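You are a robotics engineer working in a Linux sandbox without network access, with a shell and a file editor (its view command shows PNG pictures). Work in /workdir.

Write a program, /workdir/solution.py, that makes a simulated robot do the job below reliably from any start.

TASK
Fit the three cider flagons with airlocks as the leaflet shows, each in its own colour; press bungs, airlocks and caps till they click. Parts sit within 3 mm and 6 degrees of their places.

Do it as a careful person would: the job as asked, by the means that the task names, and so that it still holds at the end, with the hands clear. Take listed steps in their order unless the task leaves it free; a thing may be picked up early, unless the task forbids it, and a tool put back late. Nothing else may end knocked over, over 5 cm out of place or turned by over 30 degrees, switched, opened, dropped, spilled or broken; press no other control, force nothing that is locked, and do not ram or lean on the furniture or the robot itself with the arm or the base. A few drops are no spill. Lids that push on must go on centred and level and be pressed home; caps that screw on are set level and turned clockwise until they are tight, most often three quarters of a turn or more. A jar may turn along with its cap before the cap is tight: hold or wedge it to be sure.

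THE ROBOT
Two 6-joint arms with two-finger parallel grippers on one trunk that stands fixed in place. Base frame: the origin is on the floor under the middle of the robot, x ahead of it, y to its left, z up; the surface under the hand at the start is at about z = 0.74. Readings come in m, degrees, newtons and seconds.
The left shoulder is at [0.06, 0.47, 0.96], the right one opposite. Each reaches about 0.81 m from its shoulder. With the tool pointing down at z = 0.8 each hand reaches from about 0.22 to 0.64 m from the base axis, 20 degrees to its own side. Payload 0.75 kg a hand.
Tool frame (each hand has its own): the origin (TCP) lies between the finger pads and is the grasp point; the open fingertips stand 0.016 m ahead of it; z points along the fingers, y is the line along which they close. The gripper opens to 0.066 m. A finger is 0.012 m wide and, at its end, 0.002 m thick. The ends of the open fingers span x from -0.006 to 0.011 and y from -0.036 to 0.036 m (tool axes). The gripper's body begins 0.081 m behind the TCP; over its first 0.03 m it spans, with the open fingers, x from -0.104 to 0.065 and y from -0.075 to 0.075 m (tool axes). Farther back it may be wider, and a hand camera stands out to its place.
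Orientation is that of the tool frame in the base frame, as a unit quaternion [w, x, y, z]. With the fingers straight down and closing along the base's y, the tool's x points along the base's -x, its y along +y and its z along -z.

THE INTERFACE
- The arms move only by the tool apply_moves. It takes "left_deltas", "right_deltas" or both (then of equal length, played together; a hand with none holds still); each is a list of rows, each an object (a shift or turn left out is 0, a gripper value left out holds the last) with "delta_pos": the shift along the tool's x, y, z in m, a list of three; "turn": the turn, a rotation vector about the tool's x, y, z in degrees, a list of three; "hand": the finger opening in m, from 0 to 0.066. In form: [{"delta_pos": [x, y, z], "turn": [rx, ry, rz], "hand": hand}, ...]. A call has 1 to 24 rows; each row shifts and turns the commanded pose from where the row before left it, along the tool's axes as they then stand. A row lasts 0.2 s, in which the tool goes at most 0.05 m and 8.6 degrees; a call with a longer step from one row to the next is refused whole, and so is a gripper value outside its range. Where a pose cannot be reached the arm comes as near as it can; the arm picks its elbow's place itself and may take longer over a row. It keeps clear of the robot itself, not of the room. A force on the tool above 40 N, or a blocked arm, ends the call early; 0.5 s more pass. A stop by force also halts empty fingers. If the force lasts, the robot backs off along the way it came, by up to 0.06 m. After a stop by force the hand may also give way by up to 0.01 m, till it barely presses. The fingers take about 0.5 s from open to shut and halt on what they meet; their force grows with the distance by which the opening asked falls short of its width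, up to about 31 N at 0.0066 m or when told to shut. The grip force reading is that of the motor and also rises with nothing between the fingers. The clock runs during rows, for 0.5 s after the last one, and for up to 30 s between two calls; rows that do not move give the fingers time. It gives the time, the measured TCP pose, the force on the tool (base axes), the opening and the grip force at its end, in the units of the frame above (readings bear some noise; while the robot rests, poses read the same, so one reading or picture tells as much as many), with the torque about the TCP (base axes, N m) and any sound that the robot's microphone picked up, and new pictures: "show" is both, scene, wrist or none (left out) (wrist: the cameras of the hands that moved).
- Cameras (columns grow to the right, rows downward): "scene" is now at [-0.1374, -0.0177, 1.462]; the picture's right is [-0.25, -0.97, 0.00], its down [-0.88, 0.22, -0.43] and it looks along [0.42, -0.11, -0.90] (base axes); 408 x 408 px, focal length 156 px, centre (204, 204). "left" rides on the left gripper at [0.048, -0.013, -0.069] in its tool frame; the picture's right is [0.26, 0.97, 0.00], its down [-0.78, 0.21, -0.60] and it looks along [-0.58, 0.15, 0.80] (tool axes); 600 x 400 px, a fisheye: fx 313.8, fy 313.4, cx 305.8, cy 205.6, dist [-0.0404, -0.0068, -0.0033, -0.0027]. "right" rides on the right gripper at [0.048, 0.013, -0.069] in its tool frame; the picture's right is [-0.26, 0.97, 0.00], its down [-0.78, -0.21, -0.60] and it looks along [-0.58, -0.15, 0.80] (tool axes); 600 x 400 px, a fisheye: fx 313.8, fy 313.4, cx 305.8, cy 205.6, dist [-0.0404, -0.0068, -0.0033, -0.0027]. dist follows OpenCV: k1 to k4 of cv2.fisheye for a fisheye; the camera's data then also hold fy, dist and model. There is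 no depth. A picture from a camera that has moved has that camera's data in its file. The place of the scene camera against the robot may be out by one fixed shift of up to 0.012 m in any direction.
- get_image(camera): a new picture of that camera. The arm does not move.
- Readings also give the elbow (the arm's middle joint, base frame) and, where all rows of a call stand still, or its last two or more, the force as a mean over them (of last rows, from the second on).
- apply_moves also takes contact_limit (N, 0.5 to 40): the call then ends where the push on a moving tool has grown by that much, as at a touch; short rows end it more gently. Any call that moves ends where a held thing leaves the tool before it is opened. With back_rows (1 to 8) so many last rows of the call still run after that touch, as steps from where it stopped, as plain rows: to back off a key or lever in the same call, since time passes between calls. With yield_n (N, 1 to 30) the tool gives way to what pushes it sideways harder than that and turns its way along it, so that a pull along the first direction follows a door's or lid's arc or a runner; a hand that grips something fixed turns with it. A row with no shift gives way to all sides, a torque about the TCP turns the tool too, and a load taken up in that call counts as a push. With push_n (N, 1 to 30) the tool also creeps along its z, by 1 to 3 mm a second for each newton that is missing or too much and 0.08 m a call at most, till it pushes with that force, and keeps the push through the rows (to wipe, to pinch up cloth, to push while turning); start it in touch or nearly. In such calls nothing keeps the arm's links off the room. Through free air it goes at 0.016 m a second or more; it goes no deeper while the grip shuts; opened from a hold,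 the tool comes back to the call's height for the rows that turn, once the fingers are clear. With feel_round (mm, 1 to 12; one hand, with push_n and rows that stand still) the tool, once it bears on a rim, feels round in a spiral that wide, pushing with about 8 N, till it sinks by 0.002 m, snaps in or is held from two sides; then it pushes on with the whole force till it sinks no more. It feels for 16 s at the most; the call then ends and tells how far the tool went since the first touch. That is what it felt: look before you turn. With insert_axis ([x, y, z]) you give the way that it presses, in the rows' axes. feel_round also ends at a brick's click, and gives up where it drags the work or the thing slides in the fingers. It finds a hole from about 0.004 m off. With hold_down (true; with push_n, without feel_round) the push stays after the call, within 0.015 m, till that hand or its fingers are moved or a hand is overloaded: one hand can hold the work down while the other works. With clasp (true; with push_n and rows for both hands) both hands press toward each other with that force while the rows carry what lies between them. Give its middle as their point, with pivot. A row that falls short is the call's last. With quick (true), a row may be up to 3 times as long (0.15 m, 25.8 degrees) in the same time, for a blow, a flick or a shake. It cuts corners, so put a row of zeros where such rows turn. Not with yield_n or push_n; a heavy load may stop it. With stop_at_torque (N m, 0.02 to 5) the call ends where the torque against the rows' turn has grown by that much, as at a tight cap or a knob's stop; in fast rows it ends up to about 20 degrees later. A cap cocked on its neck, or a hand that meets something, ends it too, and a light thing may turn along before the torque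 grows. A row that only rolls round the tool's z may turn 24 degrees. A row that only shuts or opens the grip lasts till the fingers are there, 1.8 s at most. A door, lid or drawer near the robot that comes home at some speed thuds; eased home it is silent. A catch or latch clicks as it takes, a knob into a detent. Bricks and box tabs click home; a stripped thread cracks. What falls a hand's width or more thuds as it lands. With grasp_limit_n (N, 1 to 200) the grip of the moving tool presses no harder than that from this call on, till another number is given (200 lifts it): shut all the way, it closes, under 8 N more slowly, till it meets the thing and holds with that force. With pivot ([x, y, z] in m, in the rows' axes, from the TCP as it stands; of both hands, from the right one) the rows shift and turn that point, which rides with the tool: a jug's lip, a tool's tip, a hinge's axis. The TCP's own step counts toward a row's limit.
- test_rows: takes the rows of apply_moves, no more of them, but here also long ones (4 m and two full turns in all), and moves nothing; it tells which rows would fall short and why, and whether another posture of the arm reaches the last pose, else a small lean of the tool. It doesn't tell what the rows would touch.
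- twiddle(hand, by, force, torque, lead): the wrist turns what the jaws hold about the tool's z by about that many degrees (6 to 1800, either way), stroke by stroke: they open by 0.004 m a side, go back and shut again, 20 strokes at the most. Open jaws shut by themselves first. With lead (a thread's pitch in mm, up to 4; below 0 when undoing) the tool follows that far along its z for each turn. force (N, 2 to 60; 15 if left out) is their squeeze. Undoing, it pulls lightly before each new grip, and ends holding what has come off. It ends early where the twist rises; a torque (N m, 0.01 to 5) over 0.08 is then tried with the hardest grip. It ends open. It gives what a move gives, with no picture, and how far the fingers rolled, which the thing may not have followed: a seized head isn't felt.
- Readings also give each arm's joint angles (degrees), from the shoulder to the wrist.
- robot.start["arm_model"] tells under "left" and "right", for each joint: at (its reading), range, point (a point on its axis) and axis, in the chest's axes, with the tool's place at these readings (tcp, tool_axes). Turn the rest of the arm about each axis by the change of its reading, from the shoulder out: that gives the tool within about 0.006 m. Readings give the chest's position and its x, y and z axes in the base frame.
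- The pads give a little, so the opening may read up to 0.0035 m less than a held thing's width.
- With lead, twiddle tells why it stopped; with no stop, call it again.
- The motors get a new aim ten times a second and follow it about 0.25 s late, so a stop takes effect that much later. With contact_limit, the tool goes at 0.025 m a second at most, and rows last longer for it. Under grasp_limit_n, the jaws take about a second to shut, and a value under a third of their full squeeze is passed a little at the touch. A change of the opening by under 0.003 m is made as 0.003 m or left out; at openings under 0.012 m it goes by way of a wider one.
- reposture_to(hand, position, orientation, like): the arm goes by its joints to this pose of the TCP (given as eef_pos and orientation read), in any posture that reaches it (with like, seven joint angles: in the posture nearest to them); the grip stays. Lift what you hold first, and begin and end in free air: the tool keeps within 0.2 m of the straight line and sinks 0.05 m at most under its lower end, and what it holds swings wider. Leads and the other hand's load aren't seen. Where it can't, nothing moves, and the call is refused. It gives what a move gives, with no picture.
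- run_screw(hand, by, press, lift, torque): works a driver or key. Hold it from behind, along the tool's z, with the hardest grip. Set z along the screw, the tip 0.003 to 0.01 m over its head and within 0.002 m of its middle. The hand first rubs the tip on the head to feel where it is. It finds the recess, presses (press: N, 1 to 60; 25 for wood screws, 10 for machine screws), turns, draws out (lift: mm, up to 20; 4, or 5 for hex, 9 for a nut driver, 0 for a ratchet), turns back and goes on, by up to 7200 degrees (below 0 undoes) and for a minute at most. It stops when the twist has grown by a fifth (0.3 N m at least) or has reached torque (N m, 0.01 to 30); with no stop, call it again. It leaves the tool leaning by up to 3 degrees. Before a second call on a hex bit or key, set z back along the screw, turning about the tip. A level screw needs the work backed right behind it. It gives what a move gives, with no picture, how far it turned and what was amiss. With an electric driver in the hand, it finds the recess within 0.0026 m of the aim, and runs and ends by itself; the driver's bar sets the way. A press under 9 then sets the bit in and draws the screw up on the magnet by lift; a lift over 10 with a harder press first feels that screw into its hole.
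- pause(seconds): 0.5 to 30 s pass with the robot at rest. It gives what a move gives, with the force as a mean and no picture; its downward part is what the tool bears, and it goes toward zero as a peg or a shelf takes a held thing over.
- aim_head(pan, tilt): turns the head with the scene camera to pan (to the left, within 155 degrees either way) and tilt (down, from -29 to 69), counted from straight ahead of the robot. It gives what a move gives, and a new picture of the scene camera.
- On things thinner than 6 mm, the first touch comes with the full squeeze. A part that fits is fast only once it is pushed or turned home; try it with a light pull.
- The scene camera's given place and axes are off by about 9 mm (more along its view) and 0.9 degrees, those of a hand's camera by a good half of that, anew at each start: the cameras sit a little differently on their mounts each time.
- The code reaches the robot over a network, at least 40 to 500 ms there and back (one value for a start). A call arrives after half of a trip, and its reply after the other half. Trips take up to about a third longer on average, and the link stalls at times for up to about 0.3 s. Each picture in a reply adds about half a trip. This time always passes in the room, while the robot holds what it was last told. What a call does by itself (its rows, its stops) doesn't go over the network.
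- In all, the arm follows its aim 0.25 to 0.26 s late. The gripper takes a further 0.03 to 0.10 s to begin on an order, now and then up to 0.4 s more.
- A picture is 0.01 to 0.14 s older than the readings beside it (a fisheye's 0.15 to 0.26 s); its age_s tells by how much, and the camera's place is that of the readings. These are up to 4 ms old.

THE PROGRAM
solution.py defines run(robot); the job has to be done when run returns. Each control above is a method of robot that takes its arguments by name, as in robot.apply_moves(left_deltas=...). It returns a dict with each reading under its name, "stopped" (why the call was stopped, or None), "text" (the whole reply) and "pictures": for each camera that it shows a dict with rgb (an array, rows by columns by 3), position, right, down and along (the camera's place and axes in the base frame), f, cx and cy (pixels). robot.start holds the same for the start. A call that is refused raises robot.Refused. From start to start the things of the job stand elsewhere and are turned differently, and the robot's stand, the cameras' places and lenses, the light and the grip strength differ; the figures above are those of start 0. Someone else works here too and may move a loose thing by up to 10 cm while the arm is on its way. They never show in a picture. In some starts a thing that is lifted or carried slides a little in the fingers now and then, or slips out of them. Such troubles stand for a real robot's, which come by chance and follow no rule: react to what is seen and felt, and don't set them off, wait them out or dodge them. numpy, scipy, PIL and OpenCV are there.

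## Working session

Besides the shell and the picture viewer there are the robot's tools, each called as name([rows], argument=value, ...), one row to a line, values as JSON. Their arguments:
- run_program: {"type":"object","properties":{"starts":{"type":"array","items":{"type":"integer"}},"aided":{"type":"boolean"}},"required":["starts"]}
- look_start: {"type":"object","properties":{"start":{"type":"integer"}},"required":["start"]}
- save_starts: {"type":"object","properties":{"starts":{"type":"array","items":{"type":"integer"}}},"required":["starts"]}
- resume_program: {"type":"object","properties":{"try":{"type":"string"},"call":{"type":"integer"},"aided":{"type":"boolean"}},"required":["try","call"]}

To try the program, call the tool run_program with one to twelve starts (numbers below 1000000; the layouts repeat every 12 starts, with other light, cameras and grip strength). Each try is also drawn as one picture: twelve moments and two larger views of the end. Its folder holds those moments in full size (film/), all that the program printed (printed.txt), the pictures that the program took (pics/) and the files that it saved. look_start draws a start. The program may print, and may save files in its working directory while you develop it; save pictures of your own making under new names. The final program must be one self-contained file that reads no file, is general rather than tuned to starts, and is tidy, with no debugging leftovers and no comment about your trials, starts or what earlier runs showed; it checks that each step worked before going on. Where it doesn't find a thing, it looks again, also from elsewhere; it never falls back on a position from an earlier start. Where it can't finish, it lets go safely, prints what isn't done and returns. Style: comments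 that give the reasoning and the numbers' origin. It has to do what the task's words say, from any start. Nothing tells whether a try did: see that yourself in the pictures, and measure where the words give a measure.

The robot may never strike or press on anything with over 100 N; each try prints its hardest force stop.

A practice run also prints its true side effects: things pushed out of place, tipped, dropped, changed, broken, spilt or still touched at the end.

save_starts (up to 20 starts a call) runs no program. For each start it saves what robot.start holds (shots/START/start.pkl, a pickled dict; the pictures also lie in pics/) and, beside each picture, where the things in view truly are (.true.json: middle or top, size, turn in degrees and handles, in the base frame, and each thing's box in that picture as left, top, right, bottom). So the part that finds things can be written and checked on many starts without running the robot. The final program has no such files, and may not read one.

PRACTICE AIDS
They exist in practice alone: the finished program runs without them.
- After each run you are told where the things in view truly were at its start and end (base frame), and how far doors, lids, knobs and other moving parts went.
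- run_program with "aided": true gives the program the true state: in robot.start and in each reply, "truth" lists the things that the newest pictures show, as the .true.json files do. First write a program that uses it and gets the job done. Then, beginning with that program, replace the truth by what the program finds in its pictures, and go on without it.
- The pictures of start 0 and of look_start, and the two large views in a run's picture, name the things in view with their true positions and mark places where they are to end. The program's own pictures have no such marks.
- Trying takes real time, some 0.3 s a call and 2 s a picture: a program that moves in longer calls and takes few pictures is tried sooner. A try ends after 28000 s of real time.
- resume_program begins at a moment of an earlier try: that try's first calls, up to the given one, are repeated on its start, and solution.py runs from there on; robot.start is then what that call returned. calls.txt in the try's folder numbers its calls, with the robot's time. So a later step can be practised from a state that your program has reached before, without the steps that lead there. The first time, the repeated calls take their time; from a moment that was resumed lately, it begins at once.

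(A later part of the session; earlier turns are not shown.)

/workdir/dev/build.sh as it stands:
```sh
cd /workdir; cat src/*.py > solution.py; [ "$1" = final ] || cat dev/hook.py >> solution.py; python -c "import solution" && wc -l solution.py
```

```bash
cd /workdir; awk '$1>=262 && $1<=300' runs/041_start56/log.txt | cut -c1-200 | grep -v " go"; echo; awk '$1>=266 && $1<=300' runs/041_start59/log.txt | cut -c1-200 | grep -v " go"; echo;  awk '$1>=425 && $1<=470' runs/041_start58/log.txt | cut -c1-200
```

```text
262      v60 see_row brown flagon q 0.77 n 241 moved [ 1.6 -2.   3.7] 0.2° est-true [ 0.2 -4.1  3.7] ttilt 0
262      v60 see_fitted red bung q 0.66 n 94 moved [0.7 0.  0.6] 0.6° est-true [ 0.9 -4.1  3.3] ttilt 0
262      v60 see_fitted red bung q 0.67 n 95 moved [ 0.5  0.  -3.8] 0.9° est-true [ 0.7 -4.1  3.6] ttilt 0
266        push [ 453.8 -141.8  914.5] F [-2.4 -0.9  8.9]
267        push [ 453.9 -141.9  914.4] F [-0.8  0.6 12.2]
268        push [ 454.  -142.   914.2] F [ 4.   3.9 19.3]
269   !! snap None 
269        push [ 454.  -141.9  913.2] F [ 5.7  5.6 22. ]
271 prepare airlock clock 505.8
271 take green airlock [ 514.  -462.9  757. ] clock 505.8
271 arrive right lean 20 roll -0 cost 0.3 q [  -6   50   72   16   76 -148] clock 505.8
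274      v61 see_loose green airlock q 0.73 n 283 moved [-1.1 -0.   2.2] 1.2° est-true [-1.1 -4.9  2.2] ttilt 90
276      v62 see_loose green airlock q 0.65 n 256 moved [0.2 0.1 2.2] 0.0° est-true [-0.9 -4.9  2.2] ttilt 90
276      v62 see_loose green airlock q 0.65 n 278 moved [-0.1  0.1 -0. ] 0.4° est-true [-0.9 -4.8  2.2] ttilt 90
280        grip 32.4 30.7
282      v63 see_held green airlock q 0.51 n 233 moved [-0.1  0.5 -0.4] 0.7° est-true [-1.7 -5.2  2. ] ttilt 90
282      v63 see_held green airlock q 0.54 n 233 moved [-0.1  0.5 -0.4] 0.7° est-true [-1.7 -5.3  2. ] ttilt 90
282      v63 see_held green airlock q 0.58 n 197 moved [-1.2  1.4 -3.6] 9.4° est-true [-2.1 -4.9  1.9] ttilt 90
282      v63 see_held green airlock q 0.53 n 231 moved [0.1 0.3 2.9] 11.5° est-true [-1.7 -5.2  2. ] ttilt 90
282      v63 see_held green airlock q 0.39 n 152 moved [-1.4  0.9 -3.1] 18.7° est-true [-1.2 -6.5  5.3] ttilt 90
282      v63 see_held green airlock q 0.42 n 166 moved [ 0.2 -0.2  5.8] 18.3° est-true [-1.2 -6.1  1.7] ttilt 90
282      v63 see_held green airlock q 0.29 n 112 moved [ 4.2 -4.  -4. ] 8.3° est-true [  5.9 -12.8   6.9] ttilt 90
282      v63 see_held green airlock q 0.42 n 161 moved [-4.4  3.8  7.3] 7.6° est-true [-5.  -2.8  0.1] ttilt 90
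282      v63 see_held green airlock q 0.26 n 98 moved [-1.4  2.3 -2.8] 1.2° est-true [ 2.2 -8.3 10.1] ttilt 90
282      v63 see_held green airlock q 0.37 n 86 moved [ 4.4 -5.9 -9.5] 1.7° est-true [  5.  -13.7 -19.5] ttilt 90
282      v63 see_held green airlock q 0.24 n 106 moved [-1.6  1.5  3.3] 2.4° est-true [  4.1 -11.1  17.7] ttilt 90
282      v63 see_held green airlock q 0.32 n 113 moved [ 3.  -3.7 -7.3] 6.5° est-true [  5.3 -13.1 -19.6] ttilt 90
282      v63 see_held green airlock q 0.22 n 86 moved [ 0.6 -2.   9.2] 4.9° est-true [  8.6 -16.8  24.3] ttilt 90
282      v63 see_held green airlock q 0.29 n 106 moved [ 1.7 -2.5 -6.7] 4.0° est-true [  5.9 -13.7 -20.8] ttilt 90
282 PRINT fitting the green airlock: the green airlock is not to be made out in the fingers
282 insert 1 clock 531.9
282 arrive right lean -70 roll -0 cost 0.6 q [  47   12  133 -111   51  -34] clock 531.9
284      v64 see_held green airlock q 0.71 n 234 moved [ 0.8  0.  -3.1] 3.8° est-true [-0.1 -4.4  3.2] ttilt 4
284      v64 see_row brown flagon q 0.80 n 186 moved [-0.1 -0.   4.5] 0.3° est-true [ 0.1 -4.1  4.5] ttilt 0
284    line_up off 12.6 in -31.8
288      v65 see_held green airlock q 0.68 n 235 moved [-0.1  0.2  0.2] 0.3° est-true [ 0.3 -4.   3.4] ttilt 1
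288      v65 see_held green airlock q 0.67 n 236 moved [-0.1  0.2  0.2] 0.3° est-true [ 0.3 -4.   3.4] ttilt 1
288      v65 see_held green airlock q 0.68 n 238 moved [ 3.7  0.2 -0.9] 12.1° est-true [ 0.3 -4.   3.3] ttilt 1
288      v65 see_held green airlock q 0.67 n 235 moved [-4.   0.2  0.4] 11.9° est-true [ 0.3 -4.   3.3] ttilt 1
288      v65 see_held green airlock q 0.48 n 164 moved [ 7.  -0.1 -4.4] 17.4° est-true [ 0.2 -4.2  1.6] ttilt 1
288      v65 see_held green airlock q 0.45 n 161 moved [-3.3  0.3 -5.8] 4.0° est-true [ 4.9 -4.  -2.3] ttilt 1
288      v65 see_held green airlock q 0.28 n 129 moved [ 5.5  0.5 10. ] 2.3° est-true [-4.2 -3.7 18.6] ttilt 1
288      v65 see_held green airlock q 0.47 n 104 moved [ 7.3 -0.4  6.4] 5.4° est-true [19.1 -4.6 11.2] ttilt 1
288      v65 see_held green airlock q 0.29 n 125 moved [ 6.6 -0.4 13.9] 4.2° est-true [-5.5 -4.6 25.5] ttilt 1
288      v65 see_held green airlock q 0.50 n 106 moved [7.7 1.  3.3] 3.1° est-true [22.8 -3.3 10.2] ttilt 1
288      v65 see_held green airlock q 0.22 n 112 moved [10.4 -0.   7.8] 8.6° est-true [-3.4 -4.3 22.9] ttilt 1
288      v65 see_held green airlock q 0.23 n 103 moved [1.3 0.  2.3] 12.5° est-true [19.2 -4.3 11.9] ttilt 1
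288      v65 see_held green airlock q 0.19 n 79 moved [ 9.7 -0.   0.4] 5.1° est-true [-5.1 -4.3 19.3] ttilt 1
288      v65 see_held green airlock q 0.22 n 102 moved [ 1.5  0.9 -2.4] 1.3° est-true [21.6 -3.5 10.5] ttilt 1
288      v65 see_row brown flagon q 0.74 n 181 moved [ 0.3  0.1 -1.2] 0.2° est-true [ 0.4 -4.   3.3] ttilt 0
288    line_up off 0.5 in -7.0
296      v66 see_held green airlock q 0.68 n 214 moved [-0.1 -0.  -0.2] 1.4° est-true [ 0.1 -4.4  2.9] ttilt 0
296      v66 see_held green airlock q 0.69 n 217 moved [-0.1 -0.  -0.2] 1.5° est-true [ 0.1 -4.4  2.9] ttilt 0
296      v66 see_held green airlock q 0.68 n 216 moved [ 3.6 -0.  -1.3] 10.5° est-true [ 0.1 -4.4  2.9] ttilt 0
296      v66 see_held green airlock q 0.61 n 239 moved [-3.9 -0.   0.2] 12.0° est-true [ 0.1 -4.4  3.1] ttilt 0
296      v66 see_held green airlock q 0.46 n 137 moved [ 9.4  0.5 -3.9] 13.6° est-true [ 2.4 -3.9  2.1] ttilt 0
296      v66 see_held green airlock q 0.48 n 162 moved [-4.3 -0.1 -0.6] 17.9° est-true [ 3.6 -4.5  2.7] ttilt 0
296      v66 see_held green airlock q 0.33 n 143 moved [8.4 0.2 1.3] 5.8° est-true [-1.6 -4.2  9.7] ttilt 0
296      v66 see_held green airlock q 0.48 n 108 moved [10.   0.9  7.2] 5.5° est-true [21.5 -3.5 11.9] ttilt 0
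296      v66 see_held green airlock q 0.25 n 122 moved [-7.8  0.7  3.3] 12.6° est-true [-20.1  -3.7  14.8] ttilt 0
296      v66 see_held green airlock q 0.31 n 137 moved [7.7 0.9 4.2] 1.0° est-true [22.5 -3.5 11. ] ttilt 0
296      v66 see_held green airlock q 0.31 n 126 moved [10.5  0.4  3.9] 6.7° est-true [-3.5 -4.  18.9] ttilt 0
296      v66 see_held green airlock q 0.24 n 116 moved [0.5 0.6 5.5] 5.9° est-true [18.  -3.8 14.9] ttilt 0
296      v66 see_held green airlock q 0.22 n 107 moved [-6.4  0.4 -2.1] 7.4° est-true [-21.3  -4.1  16.6] ttilt 0
296      v66 see_held green airlock q 0.21 n 97 moved [ 0.4 -1.1  1.8] 7.9° est-true [20.1 -5.5 14.4] ttilt 0
296      v66 see_row brown flagon q 0.72 n 211 moved [-0.6 -0.5 -0.7] 0.1° est-true [-0.1 -4.5  2.6] ttilt 0
296    line_up off 0.4 in 14.7
299 press green airlock clock 570.4
299 arrive right lean 10 roll 0 cost 0.0 q [28 14 92  3 65 -2] clock 570.4

267        push [ 406.7 -134.   913. ] F [ 3.   1.8 12.4]
268        push [ 406.7 -133.9  912.9] F [ 4.4  3.9 16.2]
269        push [ 406.8 -133.9  912.8] F [ 5.9  5.5 21. ]
270   !! snap None 
270        push [ 406.4 -134.3  911.8] F [ 6.8  5.9 22.4]
272 prepare airlock clock 493.9
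272 take green airlock [ 526.1 -521.8  757. ] clock 493.9
272 arrive right lean -0 roll 0 cost 0.1 q [-4 38 93 -4 49 52] clock 493.9
275      v61 see_loose green airlock q 0.71 n 314 moved [-1.   0.3  3.8] 0.7° est-true [ 5.1 -1.5  3.8] ttilt 90
277      v62 see_loose green airlock q 0.74 n 330 moved [-0.1  0.2  3.5] 0.2° est-true [ 5.1 -1.3  3.5] ttilt 90
280        grip 32.9 28.3
282      v63 see_held green airlock q 0.51 n 238 moved [ 0.3 -0.5  0.3] 1.0° est-true [ 4.1 -0.5  3.6] ttilt 90
282      v63 see_held green airlock q 0.51 n 236 moved [ 0.3 -0.5  0.3] 0.9° est-true [ 4.1 -0.5  3.7] ttilt 90
282      v63 see_held green airlock q 0.50 n 233 moved [ 0.8 -1.3 -3.1] 11.0° est-true [ 4.1 -0.5  3.7] ttilt 90
282      v63 see_held green airlock q 0.50 n 234 moved [ 0.2 -0.3  3.8] 12.9° est-true [ 4.1 -0.5  3.6] ttilt 90
282      v63 see_held green airlock q 0.31 n 139 moved [ 1.3 -0.6 -3.4] 16.6° est-true [3.7 1.7 6.4] ttilt 90
282      v63 see_held green airlock q 0.26 n 107 moved [-0.3 -0.8 -1.5] 1.2° est-true [ 3.3 -0.6 -5.2] ttilt 90
282      v63 see_held green airlock q 0.27 n 105 moved [-1.1  2.8 -3.5] 6.8° est-true [0.2 7.1 9.1] ttilt 90
282      v63 see_held green airlock q 0.28 n 116 moved [-0.3 -0.3  1.6] 3.5° est-true [ 2.8  1.  -5.3] ttilt 90
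282      v63 see_held green airlock q 0.24 n 85 moved [ 0.9 -1.7  1.5] 6.4° est-true [ 0.8  4.9 16.3] ttilt 90
282      v63 see_held green airlock q 0.30 n 133 moved [ 4.4 -5.8 -0.5] 4.2° est-true [  6.5  -3.  -10.4] ttilt 90
282      v63 see_held green airlock q 0.20 n 76 moved [ 3.8 -4.3 -2.7] 2.1° est-true [ 2.   5.1 13.6] ttilt 90
282      v63 see_held green airlock q 0.43 n 105 moved [ 6.1 -7.8  2. ] 5.4° est-true [  7.   -2.8 -10.5] ttilt 90
282      v63 see_held green airlock q 0.21 n 73 moved [  2.4  -2.3 -11.5] 11.4° est-true [-1.1  9.9  5.6] ttilt 90
282      v63 see_held green airlock q 0.28 n 107 moved [ 1.4 -0.7 -4. ] 3.5° est-true [  0.8   6.8 -18.4] ttilt 90
282 PRINT fitting the green airlock: the green airlock is not to be made out in the fingers
282 insert 1 clock 518.0
282 arrive right lean -90 roll -0 cost 0.6 q [  52   22  148 -148   82   -8] clock 518.0
285      v64 see_held green airlock q 0.76 n 311 moved [-0.2 -0.  -0.6] 0.6° est-true [2.1 3.5 1.8] ttilt 1
285      v64 see_row brown flagon q 0.78 n 192 moved [-1.1  0.7 -0.1] 0.3° est-true [ 2.9  3.5 -0.1] ttilt 0
285    line_up off 35.4 in -30.9
289      v65 see_held green airlock q 0.65 n 286 moved [-0.1  0.  -0. ] 0.3° est-true [2.1 3.1 1.7] ttilt 1
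289      v65 see_held green airlock q 0.65 n 286 moved [-0.1  0.  -0. ] 0.3° est-true [2.1 3.1 1.7] ttilt 1
289      v65 see_held green airlock q 0.65 n 284 moved [ 3.3  1.  -1. ] 11.8° est-true [2.1 3.1 1.8] ttilt 1
289      v65 see_held green airlock q 0.64 n 283 moved [-3.6 -0.9  0.2] 12.2° est-true [2.2 3.2 1.7] ttilt 1
289      v65 see_held green airlock q 0.37 n 135 moved [4.7 1.  2.1] 6.9° est-true [0.4 2.3 6.6] ttilt 1
289      v65 see_held green airlock q 0.40 n 152 moved [-4.6 -0.8 -1.9] 16.0° est-true [4.6 4.2 0.2] ttilt 1
289      v65 see_held green airlock q 0.30 n 114 moved [5.6 1.  2.9] 9.1° est-true [-1.4  1.6  9.6] ttilt 1
289      v65 see_held green airlock q 0.27 n 106 moved [-1.7  0.3 -1.1] 9.1° est-true [10.8  6.2  2.3] ttilt 1
289      v65 see_held green airlock q 0.26 n 87 moved [7.4 1.4 0.6] 14.9° est-true [-1.8  1.4 10.2] ttilt 1
289      v65 see_held green airlock q 0.20 n 89 moved [ 2.7 -1.1 -7.7] 2.6° est-true [18.2  5.5 -2.4] ttilt 1
289      v65 see_held green airlock q 0.16 n 63 moved [ 1.6  0.8 -0.3] 0.3° est-true [-9.1  0.3 12.6] ttilt 1
289      v65 see_held green airlock q 0.18 n 105 moved [  1.3  -0.5 -12. ] 11.2° est-true [19.3  6.8 -4.2] ttilt 1
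289      v65 see_held green airlock q 0.17 n 60 moved [ 7.2  1.5 -5.5] 6.3° est-true [-4.4  0.7 10.9] ttilt 1
289      v65 see_held green airlock q 0.30 n 72 moved [6.7 0.7 8.5] 2.8° est-true [26.7  8.5 19.4] ttilt 1
289      v65 see_row brown flagon q 0.73 n 180 moved [ 0.  -0.3  0.2] 0.2° est-true [2.9 3.2 0.1] ttilt 0
289    line_up off 0.2 in -4.7

425 press purple airlock clock 705.6
425 arrive right lean 10 roll 0 cost 0.0 q [43 30 66  2 73 -2] clock 705.6
428        grip 0.0 23.6
429      v82 see_row brown flagon q 0.83 n 696 moved [2.1 1.  3.4] 0.4° est-true [ 0.5 -3.8  3.4] ttilt 0
429      v82 see_fitted purple airlock q 0.63 n 269 moved [ 0.  -0.1  0.9] 0.6° est-true [ 1.4 -4.1  3.2] ttilt 0
429      v82 see_fitted purple airlock q 0.61 n 267 moved [-0.  -0.2 -5. ] 0.6° est-true [ 1.3 -4.1  3.3] ttilt 0
430        go6 z 973.2 miss [ 0.3 -0.9 -0.5] F [3.2 2.2 4.5] 
431        go1 z 967.2 miss [-0.3 -0.3  0.6] F [2.5 1.3 5.3] 
432        go1 z 961.4 miss [0.9 0.6 2.4] F [ 7.3  5.5 10.8] 
433        push [ 452.9 -103.8  963.4] F [-1.6 -2.3 10.8]
434        push [ 452.5 -103.6  963.1] F [ 5.2  4.5 17. ]
435   !! snap None 
435        push [ 452.3 -104.   962.2] F [ 4.6  3.5 16.7]
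437 take red airlock [ 579.5 -105.9  757. ] clock 726.5
437 arrive right lean 25 roll 7 cost 0.2 q [ 27  62  47  28  60 -57] clock 726.5
440      v83 see_loose red airlock q 0.82 n 338 moved [-4.5  0.2  3.2] 1.3° est-true [ 1.  -3.7  3.2] ttilt 90
441        go5 z 789.8 miss [ 2.1 -2.7 -0.4] F [5.  2.1 4.3] 
442      v84 see_loose red airlock q 0.66 n 306 moved [-0.2 -0.2  3.2] 0.2° est-true [ 0.8 -3.8  3.2] ttilt 90
442      v84 see_loose red airlock q 0.66 n 302 moved [-0. -0.  0.] 0.0° est-true [ 0.8 -3.8  3.2] ttilt 90
443        go1 z 780.0 miss [ 0.7 -0.5 -0.9] F [4.3 1.  3.1] 
444        go1 z 780.0 miss [2.1 1.6 6.6] F [-13.   -7.7   0.4] 
444 PRINT fitting the red airlock: something is in the way
445 take red airlock [ 574.8 -105.8  757. ] clock 739.0
445 arrive right lean 15 roll 7 cost 2.3 q [ 28  67  36  19  73 -50] clock 739.0
448      v85 see_loose red airlock q 0.83 n 337 moved [-0.1  0.3  2.9] 0.1° est-true [ 0.7 -3.5  2.9] ttilt 90
449        go5 z 791.2 miss [ 0.7 -0.7 -0. ] F [4.8 1.5 2.8] 
450      v86 see_loose red airlock q 0.65 n 297 moved [0.4 0.1 3.1] 0.2° est-true [ 1.1 -3.4  3.1] ttilt 90
450      v86 see_loose red airlock q 0.66 n 303 moved [ 0.  0. -0.] 0.0° est-true [ 1.1 -3.4  3.1] ttilt 90
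451        go1 z 781.8 miss [-2.5  0.3 -2.6] F [-5.9 -2.9  3. ] 
452        go1 z 781.8 miss [3.  2.  4.8] F [18.2  9.5 -4.9] 
453        go1 z 781.8 miss [-2.6 -0.6 -2.3] F [5.3 3.1 3. ] 
454        go1 z 781.8 miss [1.4 0.4 1.4] F [ 3.9  1.8 -3.7] 
455        go1 z 781.8 miss [-0.7  0.4  0.5] F [22.8 11.5 -3.8] 
456        go1 z 772.2 miss [0.3 1.1 2.1] F [-7.6 -4.9  3.3] 
457        go1 z 772.2 miss [0.  0.2 0.7] F [-12.7  -5.7   3.2] 
458        grip 32.5 32.9
460      v87 see_held red airlock q 0.68 n 285 moved [-0.3 -0.5  0.3] 0.5° est-true [ 1.1 -4.2  3.1] ttilt 90
460      v87 see_held red airlock q 0.71 n 260 moved [-0.3 -0.5  0.2] 1.1° est-true [ 1.1 -4.2  3. ] ttilt 90
460      v87 see_held red airlock q 0.66 n 283 moved [-0.9  0.1 -5.1] 11.9° est-true [ 1.1 -4.3  3.1] ttilt 90
460      v87 see_held red airlock q 0.67 n 283 moved [ 0.6 -0.   5.6] 12.1° est-true [ 1.1 -4.2  3.1] ttilt 90
460      v87 see_held red airlock q 0.41 n 162 moved [-0.8  2.3 -9.9] 15.3° est-true [ 1.5 -3.8  3.5] ttilt 90
460      v87 see_held red airlock q 0.57 n 192 moved [2.8 7.2 7.9] 6.5° est-true [2.1 1.4 0.2] ttilt 90
460      v87 see_held red airlock q 0.29 n 128 moved [ -2.1  -0.3 -11.4] 7.1° est-true [ 0.2 -9.   6.8] ttilt 90
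460      v87 see_held red airlock q 0.44 n 166 moved [3.7 9.3 8.6] 5.4° est-true [ 1.6  1.  -3.7] ttilt 90
460      v87 see_held red airlock q 0.23 n 83 moved [ -2.5  -4.3 -10.6] 3.6° est-true [ -0.7 -16.6  11.8] ttilt 90
460      v87 see_held red airlock q 0.49 n 107 moved [0.2 7.5 0.2] 7.1° est-true [ -3.4  -4.3 -16.1] ttilt 90
460      v87 see_held red airlock q 0.15 n 63 moved [-0.9 -3.6  2.1] 1.0° est-true [  0.2 -20.2  27.7] ttilt 90
460      v87 see_held red airlock q 0.46 n 135 moved [ 1.9 12.6  2.2] 4.6° est-true [ -3.3  -3.5 -17.1] ttilt 90
460      v87 see_held red airlock q 0.13 n 70 moved [ 0.4 -2.1  1. ] 2.0° est-true [  0.5 -23.6  28.9] ttilt 90
460      v87 see_held red airlock q 0.24 n 108 moved [0.4 6.4 0.5] 12.3° est-true [ -6.4 -14.5 -20.9] ttilt 90
460 insert 2 clock 758.4
460 arrive right lean -75 roll -1 cost 0.7 q [ 69  50  63 -90  44 -71] clock 758.4
463      v88 see_held red airlock q 0.77 n 296 moved [ 0. -0.  0.] 0.1° est-true [-0.4 -4.6  2.4] ttilt 1
463      v88 see_row brown flagon q 0.81 n 154 moved [-1.4  0.2  1.5] 0.2° est-true [-0.  -3.5  1.5] ttilt 0
463    line_up off 27.9 in -36.9
464        go5 z 966.8 miss [-0.1 -1.7 -2.1] F [ -6.3 -14.7   0.4] 
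465        go1 z 959.8 miss [-0.4  0.2  1.3] F [-3.2 -4.6  2.7] 
466        go1 z 959.8 miss [-0.1  0.6  0.1] F [-0.6 -0.2  3.7] 
467      v89 see_held red airlock q 0.72 n 280 moved [ 0.1  0.1 -0.1] 0.1° est-true [ 0.1 -4.   2.3] ttilt 0
467      v89 see_row brown flagon q 0.77 n 191 moved [-0.5 -0.5  0.8] 0.1° est-true [-0.5 -4.1  2.3] ttilt 0
467    line_up off 1.4 in -4.0
468        go1 z 957.1 miss [0.6 0.1 1.9] F [3.6 7.7 0.3] 
469        go1 z 957.1 miss [-0.4 -0.6 -2.4] F [ 1.1  5.4 -0.6] 
470        go1 z 957.1 miss [ 0.2 -0.3  0.8] F [-3.4 -7.  -0.3] 
```

```bash
cd /workdir; grep -h "PRINT" runs/0[34]*/log.txt | sed -E 's/^[0-9]+ PRINT //; s/(red|green|purple|white) //g' | cut -c1-90 | sort | uniq -c | sort -rn | head -50; grep -l "not in the fingers" runs/*/log.txt; grep -h "!!" runs/0[34]*/log.txt | sed -E 's/^[0-9]+ +//' | cut -c1-100 | sort | uniq -c | sort -rn | head -20
```

```text
     34 all three airlocks are fitted
     17 fitting the bell: there is no free way
     17 after [(0.879, 0), (0.909, 0), (0.948, 0)]
     13 fitting the ring: the ring is not to be made out in the fingers
     13 fitting the cap: no click yet
     10 z [(0.879, 0), (0.909, 0), (0.948, 0)]
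      9 z [(0.88, 0), (0.91, 0), (0.949, 0)]
      8 z [0.858, 0.88, 0.91, 0.949]
      5 sliding the carrier: the grip on the carrier failed
      5 fitting the ring: the ring has been moved
      3 sliding the carrier: stopped in row 2 (left hand): the held thing left the tool; the comma
      3 fitting the cap: stopped in row 3 (left hand): the force on the tool passed its limit at 4
      3 fitting the bung: the bung has been moved
      3 fitting the airlock: the airlock has been moved
      3 after [(0.88, 0), (0.91, 0), (0.949, 0)]
      2 tap None None
      2 not done: a click on the flagon
      2 moving the ring: the ring has been moved
      2 fitting the airlock: the airlock is not to be made out in the fingers
      2 fitting the airlock: the airlock has turned in the fingers
      2 [('neck ring', 0.858), ('bung', 0.897), ('airlock', 0.927), ('dust cap', 0.966)]
      1 twist 0 14 15(1.5,0.3,-0.5) 16(1.4,0.2,-0.7) 20(1.2,0.2,-0.9) 23(0.9,0.3,-1.3) tw0.2 tw0.7
      1 stopped: there is no place to put the ring down
      1 stopped: the flagons are not to be seen
      1 stopped: fitting the ring failed
      1 stopped: fitting the bung failed
      1 stopped: fitting the bell failed
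      1 stopped: fitting the airlock failed
      1 sliding the carrier: stopped in row 9 (right hand): the force on the tool passed its limit
      1 sliding the carrier: stopped in row 8 (right hand): the force on the tool passed its limit
      1 sliding the carrier: stopped in row 10 (right hand): the force on the tool passed its limi
      1 sliding the carrier: stopped in row 1 (right hand): the force on the tool passed its limit
      1 pull 1 True 0(0.0,0.0,0.1) 1(0.3,0.6,0.3) -1(0.3,0.6,0.3) -2(0.2,0.4,1.3) -3(0.2,0.4,1.6) 
      1 pull 1 True -3(-0.1,-0.1,0.1) -3(0.0,0.0,0.3) -4(0.3,0.1,1.5) -1(0.4,0.1,1.8) -5(0.5,0.2,2
      1 pull 1 False -3(-0.0,0.0,0.3) -0(0.4,0.1,0.3) -1(0.6,0.1,0.5) -2(0.9,0.1,0.8) -5(0.9,0.3,1
      1 pull 0 True 0(0.3,0.4,0.2) 0(0.4,0.4,0.3) -2(0.8,0.4,1.0) -1(0.9,0.4,1.2) -3(1.0,0.5,1.5) 
      1 not done: ring, ring, ring, bung, bung, bung, airlock, airlock, airlock, bell, bell, bell,
      1 not done: ring, ring, bung, bung, bung, airlock, airlock, airlock, bell, bell, bell, cap, 
      1 not done: cap, cap, cap
      1 not done: bung, bung, airlock, airlock, airlock, bell, bell, bell, cap, cap, cap
      1 not done: bell, bell, bell, cap, cap, cap
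      1 not done: airlock, airlock, airlock, bell, bell, bell, cap, cap, cap
      1 moving the cap: the cap is not where it was
      1 moving the bung: the bung is not where it was
      1 moving the airlock: the grip on the airlock failed
      1 moving the airlock: the airlock is not where it was
      1 moving the airlock: the airlock has been moved
      1 lifted [(0.925, 2), (0.955, 2), (0.993, 2)]
      1 lifted [(0.895, 1), (0.925, 1), (0.964, 1)]
      1 lifted [(0.892, 0), (0.922, 0), (0.961, 0)]
    348 !! snap None 
     18 !! snap, pop None 
     18 !! pop None 
      3 !! None stopped in row 3 (left hand): the force on the tool passed its limit at 40 N (the readings 
      3 !! None stopped in row 2 (left hand): the held thing left the tool; the commanded pose is now the  
      2 !! None stopped in row 3 (right hand): the force on the tool passed its limit at 40 N (the reading 
      1 !! None stopped in row 9 (right hand): the force on the tool passed its limit at 40 N (the reading 
      1 !! None stopped in row 8 (right hand): the force on the tool passed its limit at 45 N (the reading 
      1 !! None stopped in row 10 (right hand): the force on the tool passed its limit at 42 N (the readin 
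      1 !! None stopped in row 1 (right hand): the force on the tool passed its limit at 40 N (the reading 
```

```bash
cd /workdir; sh dev/build.sh
```

```text
2030 solution.py
```

run_program(starts=[57], aided=true)

```text
start 57: the program ran to its end; ended at 1308 s after 836 calls; force stops 0; side effects: none; picture: runs/042_start57/film.png
truly, at the start (base frame, m): red neck ring middle [0.352, 0.252, 0.746], turned 66.0 degrees; float bell middle [0.629, -0.216, 0.761], turned -99.0 degrees; green neck ring middle [0.374, 0.108, 0.746], turned -63.0 degrees; float bell middle [0.349, -0.352, 0.761], turned 122.0 degrees; purple neck ring middle [0.531, 0.272, 0.746], turned -63.0 degrees; float bell middle [0.364, -0.569, 0.761], turned -164.0 degrees; red bung middle [0.623, 0.136, 0.753], turned -56.0 degrees; red airlock middle [0.647, -0.596, 0.757], turned 76.0 degrees; red dust cap middle [0.741, -0.356, 0.751], turned -39.0 degrees; green bung middle [0.344, -0.087, 0.753], turned -116.0 degrees; green airlock middle [0.592, -0.484, 0.757], turned -156.0 degrees; green dust cap middle [0.513, -0.629, 0.751], turned -18.0 degrees; purple bung middle [0.708, 0.256, 0.753], turned 167.0 degrees; purple airlock middle [0.626, -0.05, 0.757], turned -51.0 degrees; purple dust cap middle [0.399, -0.222, 0.751], turned 59.0 degrees; flagon carrier middle [0.5, -0.15, 0.81], turned -90.0 degrees
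truly, at the end (base frame, m): red neck ring middle [0.493, -0.041, 0.858], turned 126.0 degrees; green neck ring middle [0.495, -0.15, 0.858], turned -115.0 degrees; float bell middle [0.497, -0.26, 0.932], turned -125.0 degrees; purple neck ring middle [0.496, -0.261, 0.858], turned -130.0 degrees; float bell middle [0.494, -0.04, 0.932], turned -22.0 degrees; red bung middle [0.494, -0.041, 0.879], turned -43.0 degrees; red airlock middle [0.494, -0.041, 0.909], turned -169.0 degrees; red dust cap middle [0.493, -0.041, 0.949], turned -54.0 degrees; green bung middle [0.495, -0.151, 0.879], turned -93.0 degrees; green dust cap middle [0.495, -0.151, 0.948], turned 78.0 degrees; purple bung middle [0.497, -0.261, 0.879], turned 158.0 degrees; purple airlock middle [0.497, -0.261, 0.909], turned -140.0 degrees; purple dust cap middle [0.497, -0.261, 0.948], turned 66.0 degrees; airlock stand middle [0.495, -0.47, 0.753], turned -90.0 degrees
```

```bash
cd /workdir; grep -E "PRINT|Trace|!!|press_by" runs/042_start57/log.txt | grep -v '!! snap None' | cut -c1-170; awk '$1>=310 && $1<=345' runs/042_start57/log.txt | cut -c1-200; cat src/30_view.py | sed -n 1,226p
```

```text
836 PRINT all three airlocks are fitted
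310        go1 z 917.0 miss [-0.6  0.7  0.3] F [2.6 2.3 4.9] 
311        go1 z 911.4 miss [0.4 0.2 0.7] F [3.8 2.9 6.5] 
312        push [ 504.7 -141.3  911.9] F [ 5.   4.4 12.2]
313        push [ 504.9 -141.3  911.8] F [ 7.   5.8 17. ]
314        push [ 504.8 -141.3  911.8] F [ 8.2  6.8 19.4]
315        push [ 504.7 -141.5  911.7] F [ 6.1  4.1 21.1]
316   !! snap None 
316        push [ 504.2 -141.7  911. ] F [-1.7 -2.3 17.1]
318 take purple bung [712.2 263.8 753. ] clock 514.0
318 arrive left lean 35 roll 0 cost 0.3 q [-14  64  47 -22  39  36] clock 514.0
322      v61 see_loose purple bung q 0.97 n 169 moved [-1.3  1.8  2.8] 0.6° est-true [2.8 9.6 2.8] ttilt 0
323        go5 z 794.6 miss [-2.4  0.8 -4.2] F [-15.2   2.6   4.3] 
324      v62 see_loose purple bung q 0.98 n 201 moved [ 0.3 -0.1  3. ] 0.3° est-true [3.1 9.5 3. ] ttilt 0
325        go1 z 784.8 miss [ 0.9 -0.8  0.3] F [-17.1   3.8   3.1] 
326        go1 z 784.8 miss [ 0.8  1.1 -0.9] F [18.9 -3.4 -5.8] 
327        go1 z 784.8 miss [ 0.4 -0.3  0.6] F [ 4.4 -1.6 -4.4] 
328        go1 z 775.4 miss [-2.5  1.4 -1.3] F [-11.6   4.    4.2] 
329        go1 z 775.4 miss [-1.   0.3 -1.3] F [-18.7   4.1   3.6] 
330        go1 z 775.4 miss [-0.6 -0.2 -1.3] F [-19.6   3.2   3.7] 
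331        go1 z 775.4 miss [ 0.3  0.1 -0. ] F [ 4.8 -2.9 -4.2] 
332        grip 31.0 17.4
334      v63 see_held purple bung q 0.93 n 161 moved [ 0.9 -0.4  0.7] 0.5° est-true [3.3 8.7 3.2] ttilt 0
334 put_down [360. -50. 753.] clock 542.2
334 arrive left lean 35 roll 0 cost 0.1 q [-70  52  70  42  44 -84] clock 542.2
336        go6 z 781.8 miss [-0.3 -0.9 -0.6] F [-6.8 10.9  3.6] 
337        go1 z 772.4 miss [-0.9 -0.5  2.1] F [-6.5 11.6  5. ] 
340 take purple bung [360. -50. 753.] clock 554.6
340 arrive right lean 10 roll 0 cost 0.1 q [57 41 86 -7 44 -1] clock 554.6
345      v64 see_loose purple bung q 0.99 n 142 moved [-3.9  0.5 -0.7] 0.5° est-true [ 4.1  6.5 -0.7] ttilt 0


# ---------------------------------------------------------------- pictures
class View:
    """A picture of a hand camera, placed by the arm's present calibration."""

    def __init__(self, arm, picture):
        self.arm, self.q, self.width = arm, arm.q, arm.read('width')
        self.f, self.centre = np.array([picture['f'], picture['fy']]), np.array([picture['cx'], picture['cy']])
        self.dist = picture['dist']
        self.place()
        # The fingers are a neutral grey, so their colour is the cast of the light and the camera.
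        rgb = cv2.GaussianBlur(picture['rgb'].astype(np.float32) / 255, (0, 0), 0.6)
        uv = np.stack(np.mgrid[0:rgb.shape[1]:8, 0:rgb.shape[0]:8], -1)
        grey = self.sample(rgb, uv)[self.behind_fingers(self.eye + 0.2 * self.rays(uv), -2 * MM) & (norm(uv - self.centre) < 0.9 * self.f[0])]
        cast = np.median((grey + 0.001) / (grey.mean(1)[:, None] + 0.001), 0)
        self.rgb = np.minimum(rgb / cast, 1)
        hue, self.tint, self.light = cv2.split(cv2.cvtColor(cv2.GaussianBlur(self.rgb, (0, 0), 0.6), cv2.COLOR_RGB2HSV))
        lit = ramp(self.light * self.tint, 0.025, 0.05)
        # Per paint: its hue, the half widths of full and of no trust, and the least saturation.
        bands = {'red': (-2, 11, 17, 0.25), 'green': (125, 25, 40, 0.17), 'purple': (272, 22, 35, 0.17),
                 'brown': (27, 12, 20, 0.22)}
        self.paint = {name: ramp(np.abs(wrap(hue - mid)), none, full) * ramp(self.tint, pale, pale + 0.15) * lit
                      for name, (mid, full, none, pale) in bands.items()}

    def place(self, q=None):
        self.tcp, self.tool = self.arm.pose(self.q if q is None else q)
        self.eye, self.axes = self.tcp + self.tool @ self.arm.lens, self.tool @ self.arm.lens_axes

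    def bend(self, theta):
        return theta * np.polyval(list(self.dist[::-1]) + [1], theta * theta)

    def project(self, points):
        X = (points - self.eye) @ self.axes
        r = norm(X[..., :2]) + 1e-12
        return self.centre + self.f * X[..., :2] * (self.bend(np.minimum(np.arctan2(r, X[..., 2]), 1.35)) / r)[..., None]

    def rays(self, uv):
        x = (uv - self.centre) / self.f
        theta = r = norm(x) + 1e-12
        for _ in range(6):
            theta = np.minimum(theta * r / self.bend(theta), 1.35)
        return np.concatenate([x * (np.sin(theta) / r)[..., None], np.cos(theta)[..., None]], -1) @ self.axes.T

    def on_level(self, uv, z):
        ray = self.rays(uv)
        return self.eye + ray * ((z - self.eye[2]) / np.minimum(ray[..., 2], -0.05))[..., None]

    @staticmethod
    def sample(image, uv):
        """The image at a two-dimensional array of pixel positions."""
        return cv2.remap(image, uv.astype(np.float32), None, cv2.INTER_LINEAR, borderMode=cv2.BORDER_REPLICATE)

    def inside(self, uv, border=4):
        """The fisheye's image circle ends at about 0.96 focal lengths."""
        size = np.array(self.light.shape[::-1])
        return ((uv > border) & (uv < size - 1 - border)).all(-1) & (norm((uv - self.centre) / self.f) < 0.96)

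    def behind_fingers(self, points, pad=1.0 * MM):
        hidden = np.zeros(points.shape[:-1], bool)
        for side, planes in itertools.product((-1, 1), FINGER_PLANES):
            a, b = ((p * [1, side, 1] - [0, self.width / 2, 0]) @ planes[:, :3].T + planes[:, 3] - pad
                    for p in (self.arm.lens, (points - self.tcp) @ self.tool))
            cut = a / np.where(a == b, 1e-12, a - b)
            enter = np.where(a > 0, np.where(b > 0, 2, cut), 0).max(-1)
            hidden |= enter < np.where((a <= 0) & (b > 0), cut, 1).min(-1)
        return hidden

    def shows(self, points, border=4):
        return self.inside(self.project(points), border) & ~self.behind_fingers(points)

    def depths(self, pieces, pos, R, rays):
        """For each piece of a rigid body, how far the rays go till they meet it."""
        back = np.linalg.inv(R).T
        return np.array([p.solid.cast((self.eye - pos) @ back - p.at, rays @ back)[0] for p in pieces])

    def outline(self, pieces, pos, R, others=()):
        """The visible outline of a rigid body: points, their pixels, the outward pixel directions,
        the piece of each, and whether its paint ends there. others are bodies that may hide it."""
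        found = []
        for i, piece in enumerate(pieces):
            eye = np.linalg.solve(R, self.eye - pos) - piece.at
            if piece.paint:
                P, T, N, bound = piece.solid.outline(eye, 2.5 * norm(eye) / self.f[0])
                found.append(np.c_[(P + piece.at) @ R.T + pos, T @ R.T, N @ R.T, bound, np.full(len(P), i)])
        found = np.concatenate(found)
        found = found[self.shows(found[:, :3])]
        P, T, N, bound, owner = found[:, :3], found[:, 3:6], found[:, 6:9], found[:, 9] > 0, found[:, 10].astype(int)
        beside = P + 0.15 * MM * N - self.eye
        paints = np.array([str(p.paint) for p in pieces] + [str(p.paint) for body in others for p in body[0]])
        depth = np.concatenate([self.depths(*body, unit(beside)) for body in [(pieces, pos, R), *others]])
        before, clear = depth < norm(beside) - 0.3 * MM, (paints == 'clear')[:, None]
        alike = np.isfinite(depth) & (paints[:, None] == paints[owner])
        bound &= ~(before & clear).any(0) & ~alike.any(0)
        uv = self.project(P)
        across = unit(self.project(P + 1e-4 * T) - uv)[:, ::-1] * [1, -1]
        across *= np.where(((self.project(P + 1e-4 * N) - uv) * across).sum(1) < 0, -1, 1)[:, None]
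        seen = ~(before & ~clear).any(0)
        return P[seen], uv[seen], across[seen], owner[seen], bound[seen]

    def edges(self, uv, across, reach, paints):
        """The distance in pixels from each point to the likeliest edge within reach, NaN for none.
        Where a paint is named, the edge has to be one at which that paint ends."""
        steps = np.arange(-reach - 3, reach + 3.01, 0.5)
        lines = uv[:, None] + steps[:, None] * across[:, None]
        rgb = self.sample(self.rgb, lines)
        slope, steps = norm(rgb[:, 7:-5] - rgb[:, 5:-7]), steps[6:-6]
        score = np.sqrt(slope) * np.exp(-(steps / reach) ** 2)
        for name in set(paints) & set(COLOURS):
            share = self.sample(self.paint[name], lines[paints == name])
            score[paints == name] *= ramp(share[:, 2:-10] - share[:, 10:-2], 0.3, 0.8)
        peak = (slope[:, 1:-1] >= slope[:, :-2]) & (slope[:, 1:-1] >= slope[:, 2:]) & (slope[:, 1:-1] > 0.018)
        score = score[:, 1:-1] * peak
        i, j = np.arange(len(uv)), score.argmax(1) + 1
        left, top, right = slope[i, j - 1], slope[i, j], slope[i, j + 1]
        return np.where(score.max(1) > 0, steps[j] + 0.25 * (left - right) / np.minimum(left - 2 * top + right, -1e-6), np.nan)


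Fit = namedtuple('Fit', 'pos R spread quality count')


def finest(fits):
    """The first fit began at the expected pose and wins a near tie. One that has slid
    out of sight with all but a short arc is no better for matching that arc well."""
    most = max(f.count for f in fits) + 1
    return max(fits, key=lambda f: f.quality * (f.count / most) ** 0.3 + 0.02 * (f is fits[0]))


def doubt(shift, turn, axes=np.eye(3)):
    """Covariance of a pose from its spreads along (mm) and about (degrees) the given axes."""
    both = np.kron(np.eye(2), axes)
    return both @ np.diag(np.r_[np.ones(3) * shift * MM, np.ones(3) * np.radians(turn)] ** 2) @ both.T


def fit(view, pieces, pos, R, prior, reaches=(10, 6, 4, 2, 2), others=(), nudge=np.zeros(6)):
    """Move a rigid body till its outline lies on the picture's edges. quality is the share of the
    outline that found an edge within a pixel; a clear piece's faint lines don't count toward it."""
    start, trust = (pos, R), np.linalg.inv(prior)
    pos, R = pos + nudge[:3], turn_by(nudge[3:]) @ R
    for reach in reaches:
        P, uv, across, owner, bound = view.outline(pieces, pos, R, others)
        if len(P) < 12:
            return Fit(*start, prior, 0.0, 0)
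        paints = np.array([str(p.paint) for p in pieces])[owner]
        off = view.edges(uv, across, reach, np.where(bound, paints, ''))
        G = np.stack([((view.project(P + 1e-4 * e) - uv) * across).sum(1) / 1e-4 for e in np.eye(3)], 1)
        J = np.c_[G, np.cross(P - pos, G)]
        weight, off = np.isfinite(off) * np.where(bound & (paints != 'clear'), 2.0, 1.0), np.nan_to_num(off)
        home, step = np.r_[start[0] - pos, turn_of(start[1] @ np.linalg.inv(R))], np.zeros(6)
        for scale in (reach, reach / 2, max(reach / 4, 0.5)):
            w = weight / (1 + ((off - J @ step) / scale) ** 2) ** 2
            spread = np.linalg.inv(J.T @ (J * w[:, None]) + trust)
            step = spread @ (J.T @ (w * off) + trust @ home)
        pos, R = pos + step[:3], turn_by(step[3:]) @ R
    good, counts = (weight > 0) & (np.abs(off - J @ step) < 1), paints != 'clear'
    return Fit(pos, R, spread, good[counts].sum() / max(counts.sum(), 12), int(good.sum()))


def measure(view, body, prior, others=()):
    """The best of several fits, since rims a few millimetres apart look alike. They start where the
    outline meets most contrast, on a grid along the three ways in which the prior moves it farthest."""
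    P, uv, across = view.outline(*body, others)[:3]
    if len(P) < 12:
        return Fit(*body[1:], prior, 0.0, 0)
    P, uv, across = (a[::len(P) // 150 + 1] for a in (P, uv, across))
    root = np.linalg.cholesky(prior)
    flow = np.stack([view.project(P + (n[:3] + np.cross(n[3:], P - body[1])) / 100) - uv for n in root.T], -1) * 100
    _, pixels, ways = np.linalg.svd((flow * across[..., None]).sum(1) / np.sqrt(len(P)), full_matrices=False)
    grid = np.array(list(itertools.product(*(np.arange(-n, n + 1) * 2.6 / max(n, 1) for n in np.minimum(2 * pixels[:3], 16).astype(int)))))
    grid = grid[norm(grid) < 3]
    at = uv + np.einsum('nij,gj->gni', flow, grid @ ways[:3])
    contrast = norm(view.sample(view.rgb, at + 1.5 * across) - view.sample(view.rgb, at - 1.5 * across))
    score, starts = ramp(contrast, 0.01, 0.1).mean(1) - 0.004 * norm(grid) ** 2, [np.zeros(3)]
    for _ in range(3):
        starts.append(grid[score.argmax()])
        score[norm((grid - starts[-1]) * pixels[:3]) < 3] = -1
    return finest([fit(view, *body, prior, (6, 4, 3, 2, 2), others, root @ (start @ ways[:3])) for start in starts])


# Straight edges of a finger that its camera sees (mm; y outward from the pad), with the stretch of
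# each that is free of corners. The first two face the gap and show only from within it.
FINGER_EDGES = [((-2.5, 0, 16), (-19.1, 4.5, -30), 0.08, 1.0, 24), ((7.3, 0, 16), (-2.5, 0, 16), 0.25, 0.8, 5),
                ((13.5, 15.4, -15), (7.3, 1.9, 16), 0.0, 0.88, 20)]


def locate_camera(arm, views):
    """Where the camera truly sits on the hand, from the dark fingers at more than one opening."""
    given, given_axes = arm.lens, arm.lens_axes

    def pixels(view, x, points):
        arm.lens, arm.lens_axes = given + x[:3], turn_by(x[3:]) @ given_axes
        view.place()
        return view.project(points @ view.tool.T + view.tcp)

    def lines(x, margin):
        for view, side in itertools.product(views, (-1, 1)):
            unseen = side * (given[1] + x[1]) > view.width / 2 - margin
            for a, b, low, high, count in FINGER_EDGES[2 * unseen:]:
                points = (a + np.linspace(low, high, count)[:, None] * np.subtract(b, a)) * MM
                points = (points + [0, view.width / 2, 0]) * [1, side, 1]
                uv = pixels(view, x, points)
                yield view, points, uv, -side * unit(np.gradient(uv, axis=0))[:, ::-1] * [1, -1]

    # First try every shift out to four times the stated error, for the one with the most contrast.
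    shifts = np.array(list(itertools.product(np.arange(-18, 19, 2) * MM, repeat=3)))
    x, contrast = np.zeros(6), 0
    for view, points, _, across in lines(x, 10 * MM):
        uv = pixels(view, x, points - shifts[:, None])
        contrast += (view.sample(view.light, uv + 6 * across) - view.sample(view.light, uv - 6 * across)).sum(1)
    x[:3] = shifts[contrast.argmax()]
    trust = np.linalg.inv(doubt(5, 0.35))
    for reach in (10, 8, 6, 4, 3, 2):
        J, misses = [], []
        for view, points, uv, across in lines(x, 4 * MM):
            off = view.edges(uv, across, reach, np.full(len(uv), ''))
            beside = uv + across * (np.nan_to_num(off) + np.array([[2], [-2]]))[..., None]
            outer, inner = view.sample(view.light, beside)
            ok = np.isfinite(off) & view.inside(uv) & (outer > inner + 0.06)
            J.append(np.stack([((pixels(view, x + 1e-5 * e, points) - uv) * across).sum(1)[ok] for e in np.eye(6)], 1) / 1e-5)
            misses.append(off[ok])
        J, misses = np.concatenate(J), np.concatenate(misses)
        w = 0.3 / (1 + (3 * misses / reach) ** 2)
        x = x + np.linalg.solve(J.T @ (J * w[:, None]) + trust, J.T @ (w * misses) - trust @ x)
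    for view in views:
        pixels(view, x, np.zeros(3))
    return np.mean(np.abs(misses) < 1)
```

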